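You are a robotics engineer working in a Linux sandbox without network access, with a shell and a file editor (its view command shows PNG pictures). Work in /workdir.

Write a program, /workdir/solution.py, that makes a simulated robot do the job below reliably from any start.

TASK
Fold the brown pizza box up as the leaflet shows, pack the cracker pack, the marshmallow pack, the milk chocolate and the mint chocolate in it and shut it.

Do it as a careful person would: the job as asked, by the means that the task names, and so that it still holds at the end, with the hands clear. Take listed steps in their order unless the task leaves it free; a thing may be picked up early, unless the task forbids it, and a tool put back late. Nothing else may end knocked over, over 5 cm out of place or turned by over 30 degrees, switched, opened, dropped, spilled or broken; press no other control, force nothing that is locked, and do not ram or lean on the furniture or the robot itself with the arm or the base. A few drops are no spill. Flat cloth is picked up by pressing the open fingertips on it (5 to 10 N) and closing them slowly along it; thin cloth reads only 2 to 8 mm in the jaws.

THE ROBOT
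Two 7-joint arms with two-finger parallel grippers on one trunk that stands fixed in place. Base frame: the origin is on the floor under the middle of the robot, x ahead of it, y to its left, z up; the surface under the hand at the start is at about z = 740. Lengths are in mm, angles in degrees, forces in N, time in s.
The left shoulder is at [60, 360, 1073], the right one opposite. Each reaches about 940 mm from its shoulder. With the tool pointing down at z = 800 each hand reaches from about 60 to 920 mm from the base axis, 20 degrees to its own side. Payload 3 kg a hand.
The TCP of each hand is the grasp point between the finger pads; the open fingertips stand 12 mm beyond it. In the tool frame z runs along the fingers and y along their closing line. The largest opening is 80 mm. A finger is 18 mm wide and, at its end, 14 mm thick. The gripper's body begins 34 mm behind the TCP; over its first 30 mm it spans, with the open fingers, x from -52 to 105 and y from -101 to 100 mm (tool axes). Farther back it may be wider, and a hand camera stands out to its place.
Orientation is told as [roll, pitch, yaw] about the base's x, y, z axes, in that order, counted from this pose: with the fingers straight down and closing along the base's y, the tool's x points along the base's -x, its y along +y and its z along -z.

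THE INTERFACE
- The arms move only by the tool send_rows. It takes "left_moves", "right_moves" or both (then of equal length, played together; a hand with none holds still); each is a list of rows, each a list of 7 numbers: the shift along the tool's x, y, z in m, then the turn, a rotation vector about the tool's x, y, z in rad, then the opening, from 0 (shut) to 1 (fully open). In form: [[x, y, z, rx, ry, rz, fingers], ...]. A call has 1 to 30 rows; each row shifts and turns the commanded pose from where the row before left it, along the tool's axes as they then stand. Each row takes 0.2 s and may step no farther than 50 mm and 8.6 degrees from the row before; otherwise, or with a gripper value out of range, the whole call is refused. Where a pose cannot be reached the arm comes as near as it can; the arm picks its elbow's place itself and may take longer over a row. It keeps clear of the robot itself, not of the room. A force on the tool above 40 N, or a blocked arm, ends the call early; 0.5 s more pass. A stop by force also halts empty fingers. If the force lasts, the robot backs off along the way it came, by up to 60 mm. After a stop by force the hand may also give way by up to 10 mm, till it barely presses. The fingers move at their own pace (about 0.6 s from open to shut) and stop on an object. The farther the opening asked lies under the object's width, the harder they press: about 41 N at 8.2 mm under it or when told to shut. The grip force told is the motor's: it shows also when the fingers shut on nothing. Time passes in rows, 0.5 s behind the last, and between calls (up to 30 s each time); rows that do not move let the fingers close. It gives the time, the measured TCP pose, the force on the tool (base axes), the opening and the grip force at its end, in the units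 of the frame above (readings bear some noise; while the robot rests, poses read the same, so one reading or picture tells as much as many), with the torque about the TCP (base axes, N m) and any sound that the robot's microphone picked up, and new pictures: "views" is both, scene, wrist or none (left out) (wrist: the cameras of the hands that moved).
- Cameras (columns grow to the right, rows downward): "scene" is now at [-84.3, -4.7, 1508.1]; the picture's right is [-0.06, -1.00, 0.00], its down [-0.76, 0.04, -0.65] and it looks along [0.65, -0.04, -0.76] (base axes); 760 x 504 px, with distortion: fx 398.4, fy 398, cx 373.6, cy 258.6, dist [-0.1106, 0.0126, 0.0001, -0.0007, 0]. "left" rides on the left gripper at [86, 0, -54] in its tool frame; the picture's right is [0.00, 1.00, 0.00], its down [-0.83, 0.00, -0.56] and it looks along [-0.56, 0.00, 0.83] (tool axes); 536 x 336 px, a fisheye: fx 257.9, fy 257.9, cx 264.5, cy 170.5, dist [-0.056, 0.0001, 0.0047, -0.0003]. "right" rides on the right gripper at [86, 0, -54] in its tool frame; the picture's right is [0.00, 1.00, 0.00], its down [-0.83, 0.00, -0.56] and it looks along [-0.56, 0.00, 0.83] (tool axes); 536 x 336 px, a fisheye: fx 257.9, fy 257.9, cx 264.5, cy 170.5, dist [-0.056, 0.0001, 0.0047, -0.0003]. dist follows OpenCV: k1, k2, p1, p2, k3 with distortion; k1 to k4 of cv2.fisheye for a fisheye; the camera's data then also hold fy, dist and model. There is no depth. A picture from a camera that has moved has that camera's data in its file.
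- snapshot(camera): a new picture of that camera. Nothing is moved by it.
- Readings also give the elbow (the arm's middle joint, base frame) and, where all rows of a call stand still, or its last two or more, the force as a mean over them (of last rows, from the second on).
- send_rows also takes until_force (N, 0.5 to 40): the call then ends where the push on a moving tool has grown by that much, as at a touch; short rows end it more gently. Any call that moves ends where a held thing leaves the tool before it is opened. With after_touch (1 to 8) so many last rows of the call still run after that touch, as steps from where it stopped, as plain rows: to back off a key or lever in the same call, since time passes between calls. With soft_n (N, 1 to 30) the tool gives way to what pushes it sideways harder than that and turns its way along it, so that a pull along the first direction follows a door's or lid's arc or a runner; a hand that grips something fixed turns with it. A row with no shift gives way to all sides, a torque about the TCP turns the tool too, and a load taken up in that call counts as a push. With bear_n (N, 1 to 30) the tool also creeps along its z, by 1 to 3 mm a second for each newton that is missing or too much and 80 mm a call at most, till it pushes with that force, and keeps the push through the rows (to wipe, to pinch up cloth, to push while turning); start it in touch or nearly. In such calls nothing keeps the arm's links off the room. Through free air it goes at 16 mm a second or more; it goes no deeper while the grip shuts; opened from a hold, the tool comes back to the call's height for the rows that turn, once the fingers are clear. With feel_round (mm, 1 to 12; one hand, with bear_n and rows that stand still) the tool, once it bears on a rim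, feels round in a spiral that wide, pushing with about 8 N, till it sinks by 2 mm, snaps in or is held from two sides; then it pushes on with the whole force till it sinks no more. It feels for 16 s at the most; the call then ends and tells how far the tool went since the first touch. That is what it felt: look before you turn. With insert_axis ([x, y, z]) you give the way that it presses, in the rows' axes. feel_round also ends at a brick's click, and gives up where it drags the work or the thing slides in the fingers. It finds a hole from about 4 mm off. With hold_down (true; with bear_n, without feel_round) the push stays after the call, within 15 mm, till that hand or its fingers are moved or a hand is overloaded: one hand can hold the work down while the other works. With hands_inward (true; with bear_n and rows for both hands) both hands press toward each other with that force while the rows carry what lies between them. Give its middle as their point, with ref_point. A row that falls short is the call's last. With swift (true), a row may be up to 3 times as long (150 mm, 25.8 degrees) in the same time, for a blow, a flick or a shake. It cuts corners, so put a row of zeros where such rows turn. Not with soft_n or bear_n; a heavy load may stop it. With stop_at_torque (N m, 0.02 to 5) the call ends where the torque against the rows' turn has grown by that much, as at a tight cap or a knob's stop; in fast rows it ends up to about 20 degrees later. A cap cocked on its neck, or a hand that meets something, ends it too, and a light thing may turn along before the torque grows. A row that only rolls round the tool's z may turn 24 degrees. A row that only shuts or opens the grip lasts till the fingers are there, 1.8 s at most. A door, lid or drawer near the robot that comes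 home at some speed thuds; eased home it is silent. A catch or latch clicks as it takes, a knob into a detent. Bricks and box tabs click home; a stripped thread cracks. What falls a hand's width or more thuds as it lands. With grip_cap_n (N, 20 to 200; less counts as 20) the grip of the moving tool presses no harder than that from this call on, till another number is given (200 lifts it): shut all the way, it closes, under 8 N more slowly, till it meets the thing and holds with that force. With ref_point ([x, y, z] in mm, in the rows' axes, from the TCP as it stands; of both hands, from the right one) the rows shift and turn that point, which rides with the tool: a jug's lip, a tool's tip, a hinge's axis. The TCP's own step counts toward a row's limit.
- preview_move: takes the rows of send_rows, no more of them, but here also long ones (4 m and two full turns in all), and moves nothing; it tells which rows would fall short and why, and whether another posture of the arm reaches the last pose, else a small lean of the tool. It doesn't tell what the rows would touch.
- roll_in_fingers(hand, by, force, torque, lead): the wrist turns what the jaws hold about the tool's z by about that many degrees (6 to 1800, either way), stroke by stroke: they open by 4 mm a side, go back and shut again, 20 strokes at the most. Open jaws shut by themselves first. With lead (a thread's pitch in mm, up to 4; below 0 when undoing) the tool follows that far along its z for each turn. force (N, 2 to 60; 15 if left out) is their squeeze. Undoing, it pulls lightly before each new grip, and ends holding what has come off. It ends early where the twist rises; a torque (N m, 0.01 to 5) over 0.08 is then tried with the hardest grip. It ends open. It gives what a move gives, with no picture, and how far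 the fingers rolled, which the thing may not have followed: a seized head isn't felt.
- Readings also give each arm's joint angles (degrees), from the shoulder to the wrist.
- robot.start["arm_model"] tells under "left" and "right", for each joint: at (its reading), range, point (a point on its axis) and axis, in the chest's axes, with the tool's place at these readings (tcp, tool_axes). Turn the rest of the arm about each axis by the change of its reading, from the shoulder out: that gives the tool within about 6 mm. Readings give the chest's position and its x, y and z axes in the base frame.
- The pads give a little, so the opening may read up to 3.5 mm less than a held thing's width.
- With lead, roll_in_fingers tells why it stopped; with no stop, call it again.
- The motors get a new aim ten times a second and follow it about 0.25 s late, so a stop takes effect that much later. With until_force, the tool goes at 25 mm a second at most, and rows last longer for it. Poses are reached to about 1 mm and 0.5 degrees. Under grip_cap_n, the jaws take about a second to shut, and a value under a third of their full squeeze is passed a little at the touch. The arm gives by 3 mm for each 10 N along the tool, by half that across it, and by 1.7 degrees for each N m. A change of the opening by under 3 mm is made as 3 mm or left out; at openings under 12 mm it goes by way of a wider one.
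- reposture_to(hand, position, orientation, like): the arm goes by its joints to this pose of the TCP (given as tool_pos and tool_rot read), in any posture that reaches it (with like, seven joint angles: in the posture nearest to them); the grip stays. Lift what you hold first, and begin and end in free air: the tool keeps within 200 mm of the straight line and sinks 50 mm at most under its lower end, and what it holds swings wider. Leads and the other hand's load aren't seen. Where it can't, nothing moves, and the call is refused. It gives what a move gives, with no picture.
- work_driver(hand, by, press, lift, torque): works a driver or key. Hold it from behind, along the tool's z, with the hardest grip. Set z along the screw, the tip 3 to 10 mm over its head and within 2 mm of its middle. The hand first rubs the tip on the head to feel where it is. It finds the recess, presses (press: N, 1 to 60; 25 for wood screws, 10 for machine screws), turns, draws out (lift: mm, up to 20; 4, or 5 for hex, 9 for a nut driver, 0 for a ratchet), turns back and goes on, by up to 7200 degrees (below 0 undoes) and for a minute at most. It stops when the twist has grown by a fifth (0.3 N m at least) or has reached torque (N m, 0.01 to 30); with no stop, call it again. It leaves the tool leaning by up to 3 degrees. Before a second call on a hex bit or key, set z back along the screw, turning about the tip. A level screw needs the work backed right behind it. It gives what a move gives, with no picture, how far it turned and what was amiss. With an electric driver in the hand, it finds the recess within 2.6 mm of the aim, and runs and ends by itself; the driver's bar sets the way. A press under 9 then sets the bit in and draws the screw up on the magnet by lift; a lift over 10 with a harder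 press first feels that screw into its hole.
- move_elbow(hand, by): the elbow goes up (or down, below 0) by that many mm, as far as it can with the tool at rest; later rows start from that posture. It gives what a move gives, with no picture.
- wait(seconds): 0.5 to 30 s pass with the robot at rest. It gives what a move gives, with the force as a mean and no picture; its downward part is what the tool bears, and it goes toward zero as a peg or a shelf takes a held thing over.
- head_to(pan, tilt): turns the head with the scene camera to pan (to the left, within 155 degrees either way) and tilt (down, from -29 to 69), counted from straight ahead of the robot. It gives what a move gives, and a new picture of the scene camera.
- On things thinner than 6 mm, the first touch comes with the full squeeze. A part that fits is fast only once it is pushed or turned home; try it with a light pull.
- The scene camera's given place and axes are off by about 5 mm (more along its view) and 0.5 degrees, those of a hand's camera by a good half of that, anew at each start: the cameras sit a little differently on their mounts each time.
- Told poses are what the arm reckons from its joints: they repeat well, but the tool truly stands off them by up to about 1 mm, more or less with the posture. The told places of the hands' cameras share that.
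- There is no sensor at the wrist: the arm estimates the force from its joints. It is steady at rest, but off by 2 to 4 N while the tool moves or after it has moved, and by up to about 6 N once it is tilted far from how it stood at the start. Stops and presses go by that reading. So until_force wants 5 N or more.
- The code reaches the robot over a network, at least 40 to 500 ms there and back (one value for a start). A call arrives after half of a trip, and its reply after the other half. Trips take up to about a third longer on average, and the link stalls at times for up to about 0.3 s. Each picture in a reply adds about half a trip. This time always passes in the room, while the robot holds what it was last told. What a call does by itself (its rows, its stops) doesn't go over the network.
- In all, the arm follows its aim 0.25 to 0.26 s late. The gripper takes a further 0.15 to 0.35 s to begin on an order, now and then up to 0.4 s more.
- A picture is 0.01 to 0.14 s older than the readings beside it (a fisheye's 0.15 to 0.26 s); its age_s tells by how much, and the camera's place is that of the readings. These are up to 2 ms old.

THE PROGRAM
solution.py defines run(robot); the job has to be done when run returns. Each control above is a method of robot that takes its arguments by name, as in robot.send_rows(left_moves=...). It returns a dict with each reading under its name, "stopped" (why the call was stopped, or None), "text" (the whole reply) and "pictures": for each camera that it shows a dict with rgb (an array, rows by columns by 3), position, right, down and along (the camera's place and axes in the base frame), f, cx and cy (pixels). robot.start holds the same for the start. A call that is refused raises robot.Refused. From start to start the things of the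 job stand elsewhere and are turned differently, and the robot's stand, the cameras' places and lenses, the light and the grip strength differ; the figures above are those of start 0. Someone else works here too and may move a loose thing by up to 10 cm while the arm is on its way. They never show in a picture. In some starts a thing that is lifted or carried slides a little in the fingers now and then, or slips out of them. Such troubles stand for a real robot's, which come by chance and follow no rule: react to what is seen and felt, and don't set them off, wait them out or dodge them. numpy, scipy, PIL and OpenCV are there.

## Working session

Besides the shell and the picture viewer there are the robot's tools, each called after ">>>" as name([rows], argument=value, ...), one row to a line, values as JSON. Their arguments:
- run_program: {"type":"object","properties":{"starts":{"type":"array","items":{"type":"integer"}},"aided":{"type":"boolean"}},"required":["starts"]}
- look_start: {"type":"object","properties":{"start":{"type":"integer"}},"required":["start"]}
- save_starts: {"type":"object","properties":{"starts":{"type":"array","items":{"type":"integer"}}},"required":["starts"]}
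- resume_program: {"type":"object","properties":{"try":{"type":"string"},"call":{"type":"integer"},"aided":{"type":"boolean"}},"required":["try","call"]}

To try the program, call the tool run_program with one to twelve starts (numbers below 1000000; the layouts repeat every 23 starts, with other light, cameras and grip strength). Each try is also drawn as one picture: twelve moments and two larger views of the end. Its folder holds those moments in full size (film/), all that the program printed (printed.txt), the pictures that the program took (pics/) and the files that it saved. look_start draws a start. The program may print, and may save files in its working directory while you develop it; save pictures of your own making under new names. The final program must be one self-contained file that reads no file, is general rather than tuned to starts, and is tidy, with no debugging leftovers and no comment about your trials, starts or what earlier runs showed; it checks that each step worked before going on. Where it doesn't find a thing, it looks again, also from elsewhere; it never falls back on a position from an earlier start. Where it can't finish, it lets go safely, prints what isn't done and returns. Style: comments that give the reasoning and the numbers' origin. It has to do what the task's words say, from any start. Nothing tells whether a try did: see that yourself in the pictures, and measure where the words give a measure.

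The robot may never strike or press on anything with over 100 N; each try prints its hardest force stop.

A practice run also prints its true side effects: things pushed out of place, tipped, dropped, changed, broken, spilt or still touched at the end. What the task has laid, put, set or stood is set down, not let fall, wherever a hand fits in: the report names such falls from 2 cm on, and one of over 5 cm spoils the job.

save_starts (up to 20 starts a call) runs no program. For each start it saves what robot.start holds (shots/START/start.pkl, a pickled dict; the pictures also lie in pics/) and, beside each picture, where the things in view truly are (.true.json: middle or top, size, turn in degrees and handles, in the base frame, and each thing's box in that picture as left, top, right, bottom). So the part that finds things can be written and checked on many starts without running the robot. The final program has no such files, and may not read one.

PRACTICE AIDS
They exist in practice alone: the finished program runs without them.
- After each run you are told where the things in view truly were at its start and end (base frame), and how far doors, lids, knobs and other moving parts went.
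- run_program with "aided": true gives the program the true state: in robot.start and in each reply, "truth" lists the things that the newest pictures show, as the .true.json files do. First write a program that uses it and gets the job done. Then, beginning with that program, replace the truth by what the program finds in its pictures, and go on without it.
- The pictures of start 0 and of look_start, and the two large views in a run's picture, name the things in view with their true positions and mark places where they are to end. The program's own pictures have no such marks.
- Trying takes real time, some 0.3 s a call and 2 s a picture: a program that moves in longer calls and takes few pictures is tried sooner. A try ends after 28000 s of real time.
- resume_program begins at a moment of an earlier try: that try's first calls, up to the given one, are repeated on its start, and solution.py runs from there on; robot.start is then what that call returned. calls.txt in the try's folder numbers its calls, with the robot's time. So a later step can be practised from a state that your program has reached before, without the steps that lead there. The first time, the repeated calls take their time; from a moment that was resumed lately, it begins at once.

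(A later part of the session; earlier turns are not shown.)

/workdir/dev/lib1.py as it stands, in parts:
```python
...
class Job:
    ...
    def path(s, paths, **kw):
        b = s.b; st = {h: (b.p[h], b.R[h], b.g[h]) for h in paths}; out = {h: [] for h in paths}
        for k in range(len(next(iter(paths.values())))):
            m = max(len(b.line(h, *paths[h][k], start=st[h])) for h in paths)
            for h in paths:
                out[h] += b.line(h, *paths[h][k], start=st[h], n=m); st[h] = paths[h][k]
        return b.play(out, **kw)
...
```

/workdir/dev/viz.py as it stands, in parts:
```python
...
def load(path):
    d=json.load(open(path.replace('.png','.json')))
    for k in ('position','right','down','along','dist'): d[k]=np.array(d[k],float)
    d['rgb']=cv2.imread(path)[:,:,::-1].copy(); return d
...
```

View /tmp/a.png

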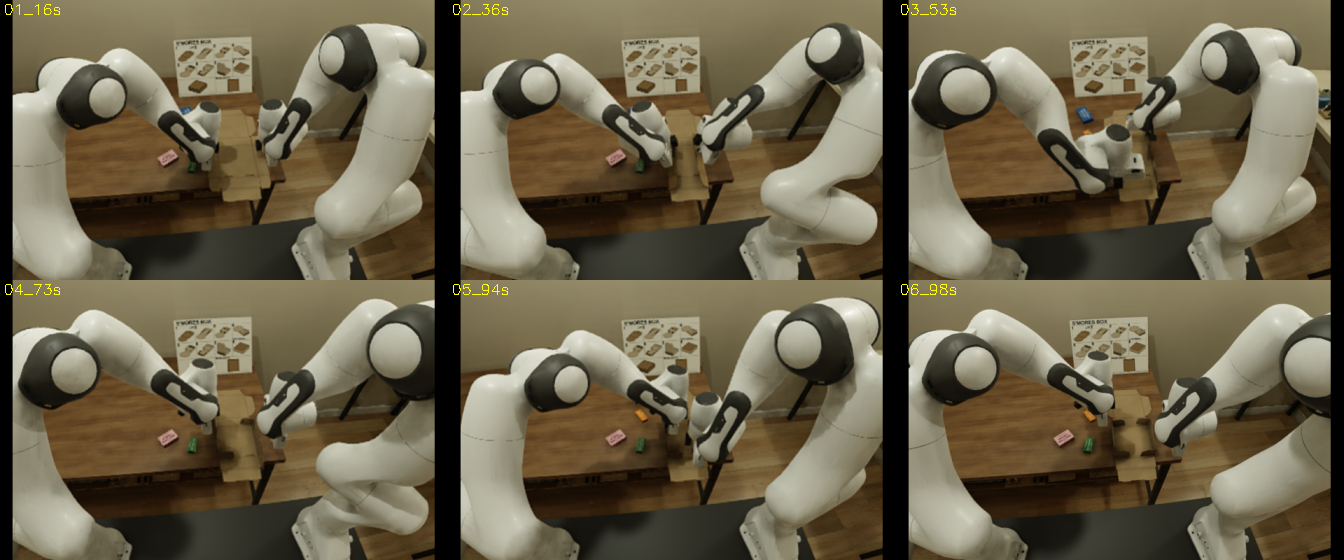

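```bash
cd /workdir
cat > dev/kin.py <<'EOF'
import pickle, numpy as np, math
from scipy.spatial.transform import Rotation as Rot
ST = pickle.load(open('/workdir/shots/17/start.pkl', 'rb'))
def rod(a, t):
    K = np.array([[0, -a[2], a[1]], [a[2], 0, -a[0]], [-a[1], a[0], 0]]); return np.eye(3) + math.sin(t) * K + (1 - math.cos(t)) * K @ K
class Arm:
    def __init__(s, h, st=ST):
        m = st['arm_model'][h]; s.h = h; s.q0 = np.array(m['at']); s.lim = np.array(m['range']); o = np.array(st['chest position'])
        s.P = np.array(m['point']) + o; s.A = np.array(m['axis']); s.A /= np.linalg.norm(s.A, axis=1)[:, None]
        s.t = np.array(m['tcp']) + o; s.T = np.array(m['tool_axes']).T
    def fk(s, q):
        R, p = np.eye(3), np.zeros(3); P = []; A = []
        for i in range(7):
            P.append(R @ s.P[i] + p); A.append(R @ s.A[i])
            Q = rod(s.A[i], math.radians(q[i] - s.q0[i])); p = p + R @ (s.P[i] - Q @ s.P[i]); R = R @ Q
        return R @ s.t + p, R @ s.T, np.array(P), np.array(A)
    def jac(s, q):
        t, T, P, A = s.fk(q); return t, T, np.vstack([np.cross(A, t - P).T / 300, A.T])
    def ik(s, p, R, q, like=None, it=30):
        q = np.array(q, float)
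        for k in range(it):
            t, T, J = s.jac(q); e = np.r_[(p - t) / 300, Rot.from_matrix(R @ T.T).as_rotvec()]
            Ji = J.T @ np.linalg.inv(J @ J.T + 1e-4 * np.eye(6)); d = Ji @ e
            if like is not None and k < it - 5: d += 0.5 * (np.eye(7) - Ji @ J) @ np.radians(like - q)
            d *= min(1, 0.3 / (abs(d).max() + 1e-9)); q = np.clip(q + np.degrees(d), *s.lim.T)
            if like is None and abs(e).max() < 2e-4: break
        return q, np.linalg.norm(e[:3]) * 300
    def balls(s, q, g=30):
        t, T, P, A = s.fk(q); B = []
        for y in (-75, -40, 0, 40, 75):
            for z in (-60, -78): B.append((*(t + T @ [0, y, z]), 31))
        B += [(*(t + T @ [x, 0, z]), r) for x, z, r in ((-35, -65, 20), (85, -62, 22), (60, -85, 20), (0, -125, 46), (0, -170, 48), (0, -215, 50), (0, -240, 48))]
        B += [(*(t + T @ [0, k * (g / 2 + 10), z]), 14) for k in (-1, 1) for z in (0, -20)]
        w, el = P[5], P[3]; u = (el - w) / np.linalg.norm(el - w); n = A[5] * (-1 if s.h == 'left' else 1)
        f = A[4] * np.sign(A[4] @ u)
        B += [(*w, 52), (*(w + n * 50), 52), (*(w + n * 75 + f * 30), 45), (*(w + n * 85 + f * 90), 38), (*(w + n * 65 + f * 150), 42), (*(w + n * 20 + f * 210), 58), (*(w + f * 280), 60), (*(w + f * 350), 60), (*el, 75)]
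        return np.array(B)
def gap(a, b):
    D = np.linalg.norm(a[:, None, :3] - b[None, :, :3], axis=2) - a[:, None, 3] - b[None, :, 3]
    i, j = np.unravel_index(D.argmin(), D.shape); return D[i, j], i, j
if __name__ == '__main__':
    import sys, re, glob
    L, R = Arm('left'), Arm('right'); prev = None
    for l in open(glob.glob(f'/workdir/runs/{sys.argv[1]}*/joints.txt')[0]):
        v = list(map(int, re.findall(r'-?\d+', l))); ql, qr = np.array(v[4:11]), np.array(v[14:21])
        if prev is not None and abs(np.r_[ql, qr] - prev).max() < 4: continue
        out = ''
        if prev is not None:
            for A, q0, q1 in ((L, prev[:7], ql), (R, prev[7:], qr)):
                a, b = A.fk(q0), A.fk(q1); rv = Rot.from_matrix(a[1].T @ b[1]).as_rotvec(); q = q0
                for k in np.linspace(0, 1, 15)[1:]: q, _ = A.ik(a[0] + (b[0] - a[0]) * k, a[1] @ Rot.from_rotvec(rv * k).as_matrix(), q)
                out += f' {q1} pred-err {np.round(q - q1).astype(int)[:3]}'
        prev = np.r_[ql, qr]
        print(v[0], np.round(gap(L.balls(ql), R.balls(qr))), out)
EOF
python3 dev/kin.py 020 | head -34; python3 -c "
import sys; sys.path.insert(0,'dev')
from kin import *
for h in ('left','right'):
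    A=Arm(h); print(A.fk(A.q0)[3][5], A.fk(A.q0)[0])"
```

```text
0 [263.   0.   9.] 
2 [246.   0.  16.]  [ 12   4   5 114   0  62  17] pred-err [0 0 0] [ 20  23   7 145 -14  12  43] pred-err [0 0 0]
7 [173.   0.  16.]  [ 12   4   5 114   0  62  17] pred-err [0 0 0] [ 16  15  14 137  -7  29  36] pred-err [0 0 0]
10 [352.  23.  24.]  [ 12   4   5 114   0  62  17] pred-err [0 0 0] [-10   3  17 150  -2  27 -81] pred-err [0 0 0]
13 [127.  16.  16.]  [ 24  28  17 122 -22  36 -34] pred-err [0 0 0] [ -2  12  12 151 -24  21 -55] pred-err [0 0 0]
14 [128.  16.  16.]  [ 26  36  14 120 -26  31 -32] pred-err [0 0 0] [  3  22   5 148 -34  14 -47] pred-err [0 0 0]
26 [65. 16. 16.]  [ 27  33  17 117 -23  37 -32] pred-err [0 0 0] [  2  16  11 148 -27  20 -49] pred-err [0 0 0]
28 [159.  10.  10.]  [ 22  34  17 123 -22  26 -35] pred-err [0 0 0] [ -5  21  12 150 -24  11 -58] pred-err [-1  0  0]
36 [71. 10. 10.]  [ 11  42  30 122 -16  10 -44] pred-err [0 0 0] [-34  31  43 150  -8   4 -76] pred-err [-1  0  0]
45 [122.  10.  10.]  [ 23  34  18 121 -22  28 -35] pred-err [0 0 0] [ -5  19  15 150 -20  13 -58] pred-err [ 1  0 -1]
46 [165.  10.  10.]  [ 18  25  22 126 -17  32 -39] pred-err [0 0 0] [-14   6  24 153  -7  21 -71] pred-err [0 0 0]
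47 [129.  15.  23.]  [ 21  20  24 134 -17  28 -34] pred-err [0 0 0] [-13  10  23 150 -10  22 -68] pred-err [0 0 0]
50 [78. 16. 24.]  [  13   23   40  137  -31   29 -103] pred-err [-1  0  1] [  8  20   7 132  -5  28  21] pred-err [0 0 0]
52 [79. 16. 24.]  [ 20  30  32 134 -40  25 -96] pred-err [0 0 0] [  9  28   5 131  -7  22  22] pred-err [0 0 0]
57 [15. 15. 23.]  [ 46  31   6 124  -7  25  23] pred-err [ 1  0 -1] [  9  28   6 131  -6  22  22] pred-err [0 0 0]
62 [45. 10. 10.]  [ 46  31   6 124  -7  26  22] pred-err [0 0 0] [-25  29  38 140 -47  24 -91] pred-err [ 6 -2 -5]
68 [19. 16. 23.]  [ 39  32  15 124 -18  27 -14] pred-err [0 0 0] [-17  30  33 135 -40  25 -48] pred-err [ 3 -1 -3]
70 [18. 16. 23.]  [ 39  31  15 124 -18  27 -14] pred-err [0 0 0] [-25  28  42 136 -41  29 -48] pred-err [ 5 -2 -5]
72 [154.  15.  23.]  [ 26  16  22 139 -13  27 -34] pred-err [0 0 0] [-40  19  47 142 -29  28 -56] pred-err [-1  0  1]
73 [160.  23.  23.]  [ 22  27  18 122 -14  34 -41] pred-err [0 0 0] [-52   0  68 164   2  16 -74] pred-err [-2  0  2]
76 [106.  23.  15.]  [ 40  38  -1 100   1  42  37] pred-err [-1  0  1] [ -12   -8   50  172   27   14 -167] pred-err [-4 -1  5]
78 [108.  23.  15.]  [40 44 -1 98  1 38 37] pred-err [0 0 0] [  -5   11   20  167  -52    5 -111] pred-err [-1  0  1]
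84 [84. 10. 11.]  [ 18  43  28 108 -32  36 -85] pred-err [0 0 0] [  -5   11   20  167  -52    4 -111] pred-err [0 0 0]
88 [44. 10. 10.]  [ 18  43  28 108 -32  37 -84] pred-err [0 0 0] [ 20  14   4 158  -6   8   0] pred-err [ 2  0 -1]
94 [34. 23. 15.]  [ 27  45  19 100 -21  39 -44] pred-err [0 0 0] [ 14  13  11 160 -21   8 -32] pred-err [0 0 0]
96 [31. 23. 15.]  [ 26  39  21 102 -19  43 -45] pred-err [0 0 0] [  6   1  24 163  -1  17 -46] pred-err [ 1  0 -1]
98 [177.  10.   0.]  [ 19  30  20 116 -16  37 -43] pred-err [0 0 0] [  3  -6  17 170   7  16 -75] pred-err [0 0 0]
101 [18. 14. 23.]  [ 19  30  20 116 -16  37 -43] pred-err [0 0 0] [ 10  42  10 106 -12  33 -60] pred-err [-1  0  1]
112 [100.  16.  24.]  [ 54  30   6 130  -9  20  43] pred-err [0 0 0] [ 10  44  10 106 -12  32 -60] pred-err [0 0 0]
115 [169.  16.  25.]  [ 68  34   1 129  -3  17  70] pred-err [0 0 0] [ 10  44  10 106 -12  32 -60] pred-err [0 0 0]
120 [149.  16.  25.]  [ 66  30   2 129  -3  21  68] pred-err [0 0 0] [ 10  44  10 105 -12  32 -60] pred-err [0 0 0]
123 [69. 16. 25.]  [ 58  24   4 126   2  32  59] pred-err [0 0 0] [ 10  44  10 105 -12  32 -60] pred-err [0 0 0]
125 [-4. 16. 25.]  [ 50  26   8 117  10  44  48] pred-err [0 0 0] [ 10  44  10 105 -12  32 -60] pred-err [0 0 0]
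133 [123.   8.  24.]  [ 69  18  -1 131 -63  32  31] pred-err [ 1  0 -1] [ 10  44  10 105 -12  32 -60] pred-err [0 0 0]
[ 2.88797077e-01  9.57390311e-01 -1.99997976e-04] [ 604.5  198.4 1069.7]
[-2.29501934e-01  9.73308200e-01 -1.00000843e-04] [ 469.7 -248.2 1044.6]
```

```bash
cd /workdir; ls; ls dev runs | head -80; cat dev/lib0.py
```

```text
dev
pics
runs
shots
solution.py
start0
dev:
e1.py
e2.py
e3.py
e4.py
e5.py
e6.py
e7.py
e8.py
e9.py
kin.py
lib0.py
lib1.py
mont.py
top.py
viz.py

runs:
003_start0
004_start17
005_start17
006_start17
007_start17
008_start17
009_start17
010_start17
011_start17
012_start17
013_start17
014_start17
015_start17
016_start17
017_start17
018_start17
019_start17
020_start17
import json, math, time
import numpy as np, cv2
from scipy.spatial.transform import Rotation as Rot
from PIL import Image
np.set_printoptions(precision=1, suppress=True, linewidth=160)
R0 = np.diag([-1.0, 1.0, -1.0])
def rot(axis, deg):
    a = np.asarray(axis, float)
    return Rot.from_rotvec(a / np.linalg.norm(a) * math.radians(deg)).as_matrix()
X, Y, Z = np.eye(3)
def rpy2R(r): return Rot.from_euler('xyz', r, degrees=True).as_matrix() @ R0
def R2rpy(R): return Rot.from_matrix(R @ R0.T).as_euler('xyz', degrees=True)
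def V(*a): return np.array(a, float)
def unit(v): return np.asarray(v, float) / np.linalg.norm(v)
class Bot:
    def __init__(s, robot):
        s.r = robot; s.last = robot.start; s.p = {}; s.R = {}; s.g = {}
        s.truth = {}
        s.note(robot.start)
        for h in ('left', 'right'):
            s.sync(h); s.g[h] = min(1, s.last[h + '_opening'] / 80)
    def note(s, rep):
        for t in rep.get('truth', []) or []:
            s.truth[t['name'].replace('brown pizza box ', '')] = t
        if 'left_tool_pos' in rep:
            s.last = rep
            with open('joints.txt', 'a') as f: print(round(rep['time_s']), *[np.round(rep[h + k]).astype(int).tolist() for h in ('left', 'right') for k in ('_tool_pos', '_joint angles')], file=f)
        return rep
    def pos(s, h): return np.array(s.last[h + '_tool_pos'], float)
    def ori(s, h): return rpy2R(s.last[h + '_tool_rot'])
    def force(s, h): return np.array(s.last[h + '_contact_force'], float)
    def sync(s, h): s.p[h] = s.pos(h); s.R[h] = s.ori(h)
    def line(s, h, p=None, R=None, g=None, step=40, turn=8, n=None, start=None):
        p0, Ra, g0 = start or (s.p[h], s.R[h], s.g[h])
        p = p0 if p is None else np.asarray(p, float); R = Ra if R is None else R; g = g0 if g is None else g
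        rv = Rot.from_matrix(Ra.T @ R).as_rotvec()
        m = max(1, math.ceil(np.linalg.norm(p - p0) / step), math.ceil(math.degrees(np.linalg.norm(rv)) / turn), n or 1)
        return [(p0 + (p - p0) * k / m, Ra @ Rot.from_rotvec(rv * k / m).as_matrix(), g) for k in range(1, m + 1)]
    def rows(s, h, path):
        p, R = s.p[h], s.R[h]; out = []
        for q, Q, g in path:
            out.append([*map(float, R.T @ (q - p) / 1000), *map(float, Rot.from_matrix(R.T @ Q).as_rotvec()), float(np.clip(g, 0, 1))])
            p, R = q, Q
        return out
    def play(s, paths, **kw):
        n = max(len(v) for v in paths.values())
        paths = {h: list(v) + [v[-1]] * (n - len(v)) for h, v in paths.items()}
        views = kw.pop('views', None)
        for i in range(0, n, 30):
            args = {h + '_moves': s.rows(h, v[i:i + 30]) for h, v in paths.items()}
            if views and i + 30 >= n: args['views'] = views
            rep = s.note(s.r.send_rows(**args, **kw))
            for h, v in paths.items():
                s.p[h], s.R[h], s.g[h] = v[i:i + 30][-1]
            if rep['stopped']:
                print('   STOP', rep['stopped'].replace('the readings are from after the stop','').replace('the force on the tool','F')[11:200])
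                for h in paths: s.sync(h)
                break
            off = max(np.linalg.norm(s.pos(h) - s.p[h]) for h in paths)
            if 'short' in rep['text'] or 'now the measured' in rep['text'] or off > 14:
                print('   SHORT', round(off), [l[:230] for l in rep['text'].split('\n') if 'short' in l or 'measured' in l])
                for h in paths: s.sync(h)
        return rep
    def go(s, h, p=None, R=None, g=None, step=40, turn=8, n=None, **kw):
        return s.play({h: s.line(h, p, R, g, step, turn, n)}, **kw)
    def snap(s, cam): return s.note(s.r.snapshot(camera=cam))['pictures'][cam]
CAM_P = V(86, 0, -54)
CAM_R = np.array([[0, 1, 0], [-0.8263, 0, -0.5632], [-0.5632, 0, 0.8263]]).T
def cam_pose(c, along, down):
    a = unit(along); d = unit(down - a * (a @ down)); r = np.cross(d, a)
    R = np.array([r, d, a]).T @ CAM_R.T
    u, _, vt = np.linalg.svd(R); R = u @ vt
    return c - R @ CAM_P, R
def tool(z, x):
    z = unit(z); x = unit(x - z * (z @ x)); return np.array([x, np.cross(z, x), z]).T
def angles(b, *cams):
    b.truth = {}
    for c in cams or ('scene',): b.snap(c)
    out = {k: v['now'] for k, v in b.truth.items() if 'now' in v and abs(v['now']) > 0.5}
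    bx = b.truth.get('brown pizza box')
    print('    T', round(b.last['time_s']), out, bx and (bx['centre'], bx['yaw'], bx['tilt']))
def touch(b, h, depth=15, f=6):
    rep = b.go(h, b.p[h] - Z * depth, step=2, until_force=f)
    print('   touch', h, b.pos(h), b.force(h), bool(rep['stopped']))
    return rep
```

```bash
cd /workdir; cat dev/lib1.py; cat dev/e9.py; cat dev/kin.py; cat dev/viz.py; cat dev/mont.py; cat dev/top.py
```

```text
HH = ('left', 'right'); SIDE = {'left': -1, 'right': 1}; OTHER = {'left': 'right', 'right': 'left'}
sn = lambda t: math.sin(math.radians(t)); cs = lambda t: math.cos(math.radians(t))
class Job:
    def __init__(s, robot):
        s.b = Bot(robot); s.r = robot; s.c = None
    def locate(s, *cams):
        b = s.b
        if cams:
            b.truth = {}
            for c in cams: b.snap(c)
        t = b.truth
        piv = {'front wall': (0, -84), 'back wall': (0, 84), 'left side': (-79, 2), 'right side': (79, 2)}
        if abs(t.get('back wall', {}).get('now', 9)) < 3:
            piv['lid'] = (0, 133)
            if abs(t.get('lid', {}).get('now', 9)) < 3: piv.update({'lid flap': (0, 292)})
        if abs(t.get('front wall', {}).get('now', 9)) < 3: piv.update({'wall top': (0, -132), 'inner wall': (0, -139)})
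        P = [(complex(*v), complex(*t[k]['pivot'][:2])) for k, v in piv.items() if k in t]
        if len(P) < 2: print('   cannot locate'); return
        a, q = np.array(P).T; r = np.sum((q - q.mean()) * np.conj(a - a.mean())); r /= abs(r); o = q.mean() - r * a.mean()
        s.c = V(o.real, o.imag, 740); s.yaw = np.degrees(np.angle(r)); s.B = rot(Z, s.yaw)
    def pose(s, tip, z, x, g=0):
        """tip: middle of the fingertips' end; z, x tool axes; all in the box frame"""
        R = tool(z, x); return s.c + s.B @ (np.asarray(tip, float) - 12 * R[:, 2]), s.B @ R, g / 80
    def corner(s, pt, n, beta, g=0, flip=False):
        """finger corner at pt, pushing along -n; hand leans toward n by beta; camera toward n"""
        f = -Z * cs(beta) - n * sn(beta); e = n * cs(beta) - Z * sn(beta)
        return s.pose(pt + e * 9, f, -e if flip else e, g)
    def to(s, goals, step=40, turn=8, n=None, **kw):
        b = s.b; m = max(len(b.line(h, *p, step=step, turn=turn, n=n)) for h, p in goals.items())
        return b.play({h: b.line(h, *p, n=m, step=999, turn=999) for h, p in goals.items()}, **kw)
    def path(s, paths, **kw):
        b = s.b; st = {h: (b.p[h], b.R[h], b.g[h]) for h in paths}; out = {h: [] for h in paths}
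        for k in range(len(next(iter(paths.values())))):
            m = max(len(b.line(h, *paths[h][k], start=st[h])) for h in paths)
            for h in paths:
                out[h] += b.line(h, *paths[h][k], start=st[h], n=m); st[h] = paths[h][k]
        return b.play(out, **kw)
    def wait(s, t): s.b.note(s.r.wait(seconds=t))
    def rep(s, tag, *cams):
        b = s.b; b.truth = {}
        for c in cams: b.snap(c)
        sh = lambda k: ''.join(w[0] for w in k.split()).upper() if k != 'lid' else 'LID'
        out = ' '.join(f"{sh(k)}={v['now']:.0f}" for k, v in sorted(b.truth.items()) if 'now' in v and abs(v['now']) > 1.5)
        bx = b.truth.get('brown pizza box')
        d = bx and (np.round(s.B.T @ (V(*bx['centre']) - s.c - V(0, 0, 1.5))).astype(int).tolist(), round(bx['yaw'] - s.yaw), bx['tilt'])
        print(f"{tag} t{b.last['time_s']:.0f}", *[np.round(s.B.T @ b.force(h)).astype(int).tolist() for h in HH], out, d or '')
    def sides(s):
        sc = lambda h, x, z, beta: s.corner(V(SIDE[h] * x, 25, z), X * SIDE[h], beta)
        both = lambda *a, **k: s.to({h: sc(h, *a) for h in HH}, **k)
        seq = lambda L: s.path({h: [sc(h, *a) for a in L] for h in HH})
        G = -6
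        both(131, 60, G); both(131, 8, G); both(130, 0.6, G, step=1.5)
        both(124.5, 0.6, G, step=0.7); both(124.5, 7, G, step=1.5); both(122, 8, G, step=1)
        def edge(t, dx, dz): return 79 + 47.5 * cs(t) + 1.5 * sn(t) - dx, 1.5 + 47.5 * sn(t) - 1.5 * cs(t) - dz
        seq([(79 + 41 * cs(t), 1 + 41 * sn(t), G) for t in np.arange(10, 41, 2)] + [(*edge(t, 5, 3.5), G) for t in np.arange(42, 61, 3)])
        seq([(*edge(t, -2, 3.5), 0) for t in np.arange(56, 25, -6)]); both(135, 20, 0, step=6)
        def face(t, r=36): return 79 + r * cs(t) + 1.5 * sn(t), 1.5 + r * sn(t) - 1.5 * cs(t)
        def at(t): return (*(edge(t, 0, 11.5) if t < 90 else face(t, 36)), min(20, max(0, (t - 90) * 0.4)))
        both(130, at(26)[1], 0, step=6)
        seq([at(t) for t in np.arange(26, 143, 4)]); s.wait(5); s.rep('sides', 'left')
        seq([at(t) for t in np.arange(140, 58, -8)]); both(125, 90, 0); s.rep('rest', 'left')
    def ears(s, ends):
        def at(h, a, g, z=31, r=42):
            k, e = SIDE[h], ends[h]; d = V(-k * sn(a), e * cs(a), 0)
            return s.pose(V(k * 79, e * 81, z) + r * d, -Z, -d, g)
        both = lambda *a, **k: s.to({h: at(h, *a) for h in HH}, **k)
        s.to({h: s.pose(V(SIDE[h] * 125, ends[h] * 40, 85), -Z, X * SIDE[h], 34) for h in HH})
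        both(0, 34, 80); both(0, 34, 31, step=12); both(0, 0, n=2)
        for h in HH:
            s.path({h: [at(h, a, 0) for a in np.linspace(0, 148, 20)[1:]]})
        s.wait(3)
        s.path({h: [at(h, a, 0) for a in np.linspace(148, 100, 7)[1:]] for h in HH})
        both(100, 26, n=2); both(100, 26, 85); s.rep('rest', 'left', 'right')
        s.to({h: s.pose(V(SIDE[h] * 125, ends[h] * 75, 90), -Z, X * SIDE[h], 34) for h in HH})
    def hold(s, h, x, y, force=22):
        at = lambda z: s.pose(V(x, y, z), -Z, X * SIDE[h], 80)
        s.path({h: [at(90), at(12)]}); s.to({h: at(3)}, step=4)
        s.to({h: at(3)}, n=8, bear_n=force, hold_down=True)
        return at
    def drag(s, h, c, yaw):
        at = lambda z: s.pose(V(0, 0, z), -Z, -Y, 80)
        s.path({h: [at(100), at(12)]}); s.to({h: at(3)}, step=4); s.to({h: at(3)}, n=4, bear_n=10)
        s.c = V(*c, 740); s.yaw = yaw; s.B = rot(Z, yaw)
        s.to({h: at(3)}, step=8, turn=3, bear_n=10); s.rep('drag'); s.b.sync(h)
        s.to({h: at(100)})
    def chain(s, h):
        sc = lambda y, z, beta=0: s.corner(V(0, y, z), -Y, beta)
        s.path({h: [sc(-194, 90), sc(-194, 20)]}); s.to({h: sc(-194, -8)}, step=8)
        s.to({h: sc(-180, -8)}, step=2)
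        s.to({h: sc(-177, 18)}, step=3)
        arc = lambda t, d=5: sc(-84 - 98 * cs(t) + d, -5 + 99 * sn(t), -np.clip((t - 55) * 0.55, 0, 25))
        s.path({h: [arc(t) for t in np.arange(18, 61, 3)]}); s.rep(60, h)
        s.path({h: [arc(t, 7) for t in np.arange(63, 100, 3)]}); s.wait(3); s.rep(99, h)
        s.path({h: [arc(t, -2) for t in np.arange(95, 44, -6)] + [sc(-170, 110)]}); s.rep('rest', h, 'scene')
    def crease(s, h):
        def at(phi, psi, g=0, r=33):
            d = V(0, -cs(psi), sn(psi))
            return s.pose(V(0, -84 - 47.5 * cs(phi), 1.5 + 47.5 * sn(phi)) + r * d, -d, X * SIDE[h], g)
        s.path({h: [at(55, 58, 60, 80)]}); s.to({h: at(55, 58, 60)}, step=12); s.to({h: at(55, 58, 0)}, n=2); s.rep(f"grip {s.b.last[h + '_opening']}", h)
        for a, b in (((55, 58), (55, 100)), ((55, 100), (40, 128))):
            s.path({h: [at(*p) for p in np.linspace(a, b, 12)[1:]]}); s.rep(b, h, 'scene')
        s.wait(3)
        s.path({h: [at(*p) for p in np.linspace((40, 128), (48, 102), 6)[1:]]})
        s.to({h: at(48, 102, 30)}, n=2); s.to({h: at(48, 102, 30, 80)}); s.rep('rest', h, 'scene')
    def roll(s, h):
        # y, z of the leading (back) corner of the inner finger
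        at = lambda y, z, g=50: s.pose(V(0, y - 14 - g / 2, z), -Z, X * SIDE[h], g)
        def on(phi, psi, r=42): return at(-84 - 47.5 * cs(phi) - r * cs(psi) - 1.5 * sn(psi) + 8 * max(0, psi - 140) / 40, 1.5 + 47.5 * sn(phi) + r * sn(psi) - 1.5 * cs(psi))
        s.path({h: [at(-135, 125), at(-135, 78)]})
        for a, b in (((48, 100), (76, 140)), ((76, 140), (90, 180))):
            s.path({h: [on(*p) for p in np.linspace(a, b, 12)]}); s.rep(b, h, 'scene')
        for z in (40, 30, 22):
            s.to({h: at(-38, z)}, step=2); s.rep(z, h)
        fin = lambda g: s.pose(V(0, -89 + g / 2, 20), -Z, X * SIDE[h], g)
        for g in (28, 18): s.to({h: fin(g)}, n=6); s.rep(g, h)
        r = s.to({h: s.pose(V(0, -80.5, 20), -Z, X * SIDE[h], 6)}, n=8); s.rep(f"pinch {s.b.last[h + '_opening']}", h); print([l for l in r['text'].split('\n') if 'sound' in l or 'click' in l])
        s.to({h: s.pose(V(0, -80.5, 20), -Z, X * SIDE[h], 40)}, n=2); s.rep('open', h)
        s.to({h: s.pose(V(0, -80.5, 100), -Z, X * SIDE[h], 40)}); s.rep('rest', h, 'scene')
def run(robot):
    j = Job(robot); j.locate(); print(j.c, j.yaw)
    j.drag('right', (492, -103), -90); j.to({'right': j.pose(V(200, 0, 120), -Z, X, 0)})
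    j.locate('right', 'scene'); print(j.c, j.yaw)
    j.sides()
    j.ears({'right': 1, 'left': -1}); j.ears({'right': -1, 'left': 1})
    j.locate('left', 'right', 'scene'); j.rep('all', 'scene')
    j.hold('right', 0, 205, 22); j.rep('hold')
    j.chain('left'); j.crease('left'); j.roll('left')
import pickle, numpy as np, math
from scipy.spatial.transform import Rotation as Rot
ST = pickle.load(open('/workdir/shots/17/start.pkl', 'rb'))
def rod(a, t):
    K = np.array([[0, -a[2], a[1]], [a[2], 0, -a[0]], [-a[1], a[0], 0]]); return np.eye(3) + math.sin(t) * K + (1 - math.cos(t)) * K @ K
class Arm:
    def __init__(s, h, st=ST):
        m = st['arm_model'][h]; s.h = h; s.q0 = np.array(m['at']); s.lim = np.array(m['range']); o = np.array(st['chest position'])
        s.P = np.array(m['point']) + o; s.A = np.array(m['axis']); s.A /= np.linalg.norm(s.A, axis=1)[:, None]
        s.t = np.array(m['tcp']) + o; s.T = np.array(m['tool_axes']).T
    def fk(s, q):
        R, p = np.eye(3), np.zeros(3); P = []; A = []
        for i in range(7):
            P.append(R @ s.P[i] + p); A.append(R @ s.A[i])
            Q = rod(s.A[i], math.radians(q[i] - s.q0[i])); p = p + R @ (s.P[i] - Q @ s.P[i]); R = R @ Q
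        return R @ s.t + p, R @ s.T, np.array(P), np.array(A)
    def jac(s, q):
        t, T, P, A = s.fk(q); return t, T, np.vstack([np.cross(A, t - P).T / 300, A.T])
    def ik(s, p, R, q, like=None, it=30):
        q = np.array(q, float)
        for k in range(it):
            t, T, J = s.jac(q); e = np.r_[(p - t) / 300, Rot.from_matrix(R @ T.T).as_rotvec()]
            Ji = J.T @ np.linalg.inv(J @ J.T + 1e-4 * np.eye(6)); d = Ji @ e
            if like is not None and k < it - 5: d += 0.5 * (np.eye(7) - Ji @ J) @ np.radians(like - q)
            d *= min(1, 0.3 / (abs(d).max() + 1e-9)); q = np.clip(q + np.degrees(d), *s.lim.T)
            if like is None and abs(e).max() < 2e-4: break
        return q, np.linalg.norm(e[:3]) * 300
    def balls(s, q, g=30):
        t, T, P, A = s.fk(q); B = []
        for y in (-75, -40, 0, 40, 75):
            for z in (-60, -78): B.append((*(t + T @ [0, y, z]), 31))
        B += [(*(t + T @ [x, 0, z]), r) for x, z, r in ((-35, -65, 20), (85, -62, 22), (60, -85, 20), (0, -125, 46), (0, -170, 48), (0, -215, 50), (0, -240, 48))]
        B += [(*(t + T @ [0, k * (g / 2 + 10), z]), 14) for k in (-1, 1) for z in (0, -20)]
        w, el = P[5], P[3]; u = (el - w) / np.linalg.norm(el - w); n = A[5] * (-1 if s.h == 'left' else 1)
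        f = A[4] * np.sign(A[4] @ u)
        B += [(*w, 52), (*(w + n * 50), 52), (*(w + n * 75 + f * 30), 45), (*(w + n * 85 + f * 90), 38), (*(w + n * 65 + f * 150), 42), (*(w + n * 20 + f * 210), 58), (*(w + f * 280), 60), (*(w + f * 350), 60), (*el, 75)]
        return np.array(B)
def gap(a, b):
    D = np.linalg.norm(a[:, None, :3] - b[None, :, :3], axis=2) - a[:, None, 3] - b[None, :, 3]
    i, j = np.unravel_index(D.argmin(), D.shape); return D[i, j], i, j
if __name__ == '__main__':
    import sys, re, glob
    L, R = Arm('left'), Arm('right'); prev = None
    for l in open(glob.glob(f'/workdir/runs/{sys.argv[1]}*/joints.txt')[0]):
        v = list(map(int, re.findall(r'-?\d+', l))); ql, qr = np.array(v[4:11]), np.array(v[14:21])
        if prev is not None and abs(np.r_[ql, qr] - prev).max() < 4: continue
        out = ''
        if prev is not None:
            for A, q0, q1 in ((L, prev[:7], ql), (R, prev[7:], qr)):
                a, b = A.fk(q0), A.fk(q1); rv = Rot.from_matrix(a[1].T @ b[1]).as_rotvec(); q = q0
                for k in np.linspace(0, 1, 15)[1:]: q, _ = A.ik(a[0] + (b[0] - a[0]) * k, a[1] @ Rot.from_rotvec(rv * k).as_matrix(), q)
                out += f' {q1} pred-err {np.round(q - q1).astype(int)[:3]}'
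        prev = np.r_[ql, qr]
        print(v[0], np.round(gap(L.balls(ql), R.balls(qr))), out)
import json, numpy as np, cv2, math
from scipy.spatial.transform import Rotation as Rot
def load(path):
    d=json.load(open(path.replace('.png','.json')))
    for k in ('position','right','down','along','dist'): d[k]=np.array(d[k],float)
    d['rgb']=cv2.imread(path)[:,:,::-1].copy(); return d
def project(c,P):
    q=(np.asarray(P,float)-c['position'])@np.array([c['right'],c['down'],c['along']]).T
    k=c['dist']
    if c['model']=='fisheye':
        r=np.hypot(q[...,0],q[...,1])+1e-9; t=np.arctan2(r,q[...,2]); t2=t*t
        s=t*(1+t2*(k[0]+t2*(k[1]+t2*(k[2]+t2*k[3]))))/r
        x,y=q[...,0]*s,q[...,1]*s
    else:
        a,b=q[...,0]/q[...,2],q[...,1]/q[...,2]; r2=a*a+b*b
        s=1+r2*(k[0]+r2*(k[1]+r2*k[4]))
        x=a*s+2*k[2]*a*b+k[3]*(r2+2*a*a); y=b*s+k[2]*(r2+2*b*b)+2*k[3]*a*b
    return np.stack([c['f']*x+c['cx'],c['fy']*y+c['cy']],-1)
def rect(c,o,yaw,xr,yr,z,s=3):
    xs=np.arange(xr[0],xr[1],1/s); ys=np.arange(yr[1],yr[0],-1/s)
    gx,gy=np.meshgrid(xs,ys); a=math.radians(yaw)
    P=np.stack([o[0]+gx*math.cos(a)-gy*math.sin(a),o[1]+gx*math.sin(a)+gy*math.cos(a),np.full_like(gx,z)],-1)
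    uv=project(c,P).astype(np.float32)
    return cv2.remap(c['rgb'],uv[...,0],uv[...,1],cv2.INTER_CUBIC)
def grid(im,xr,yr,s,st=20):
    im=im.copy()
    for x in range(int(math.ceil(xr[0]/st)*st),int(xr[1]),st):
        u=int((x-xr[0])*s); cv2.line(im,(u,0),(u,8),(0,255,255),1); cv2.putText(im,str(x),(u-10,20),0,0.35,(0,255,255))
        for y in range(int(math.ceil(yr[0]/st)*st),int(yr[1]),st):
            v=int((yr[1]-y)*s); cv2.drawMarker(im,(u,v),(0,255,255),cv2.MARKER_CROSS,4)
    for y in range(int(math.ceil(yr[0]/st)*st),int(yr[1]),st):
        v=int((yr[1]-y)*s); cv2.putText(im,str(y),(2,v+4),0,0.35,(0,255,255))
    return im
def save(p,im): cv2.imwrite(p,im[:,:,::-1])
import sys,glob,cv2,numpy as np
# usage: mont.py [run-prefix|last] pattern cols scale [idx...]
run=sorted(glob.glob('/workdir/runs/*'))[-1] if sys.argv[1]=='last' else sorted(glob.glob('/workdir/runs/'+sys.argv[1]+'*'))[-1]
fs=sorted(glob.glob(run+'/'+sys.argv[2])); cols=int(sys.argv[3]); sc=float(sys.argv[4])
print(len(fs),'files')
crop=None; idx=[]
for a in sys.argv[5:]:
    if ',' in a: crop=[int(v) for v in a.split(',')]
    elif ':' in a: idx+=list(range(len(fs)))[slice(*[int(v) if v else None for v in a.split(':')])]
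    else: idx.append(int(a))
if idx: fs=[fs[i] for i in idx]
ims=[]
for f in fs:
    im=cv2.imread(f)
    if crop: im=im[crop[1]:crop[3],crop[0]:crop[2]]
    if ('left' in f.split('/')[-1] or 'right' in f.split('/')[-1]) and '/pics/' in f: im=im[::-1,::-1]
    im=cv2.resize(im,None,fx=sc,fy=sc,interpolation=cv2.INTER_CUBIC if sc>1 else cv2.INTER_AREA)
    cv2.putText(im,f.split('/')[-1][:-4],(3,14),0,0.5,(0,255,255),1); ims.append(im)
H=max(i.shape[0] for i in ims); Wd=max(i.shape[1] for i in ims)
out=np.zeros((H*((len(ims)+cols-1)//cols),Wd*cols,3),np.uint8)
for k,i in enumerate(ims): out[k//cols*H:k//cols*H+i.shape[0],k%cols*Wd:k%cols*Wd+i.shape[1]]=i
cv2.imwrite('/tmp/a.png',out)
import sys; sys.path.insert(0,'/workdir/dev')
from viz import *
ims=[]
for n in map(int,sys.argv[1:]):
    c=load(f'/workdir/shots/{n}/pics/000_scene.png')
    s=0.36
    im=rect(c,(0,0),-90,(-450,600),(200,1200),740,s).copy()
    for x in range(300,1200,100):
        for y in range(-500,401,100): cv2.drawMarker(im,(int((-y+450)*s),int((1200-x)*s)),(0,255,255) if (y or x!=500) else (255,0,0),0,3 if (y or x!=500) else 9)
    cv2.putText(im,str(n),(3,14),0,0.5,(255,255,0)); ims.append(im)
while len(ims)%4: ims.append(ims[0]*0)
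save('/tmp/a.png',np.vstack([np.hstack(ims[i:i+4]) for i in range(0,len(ims),4)]))
```

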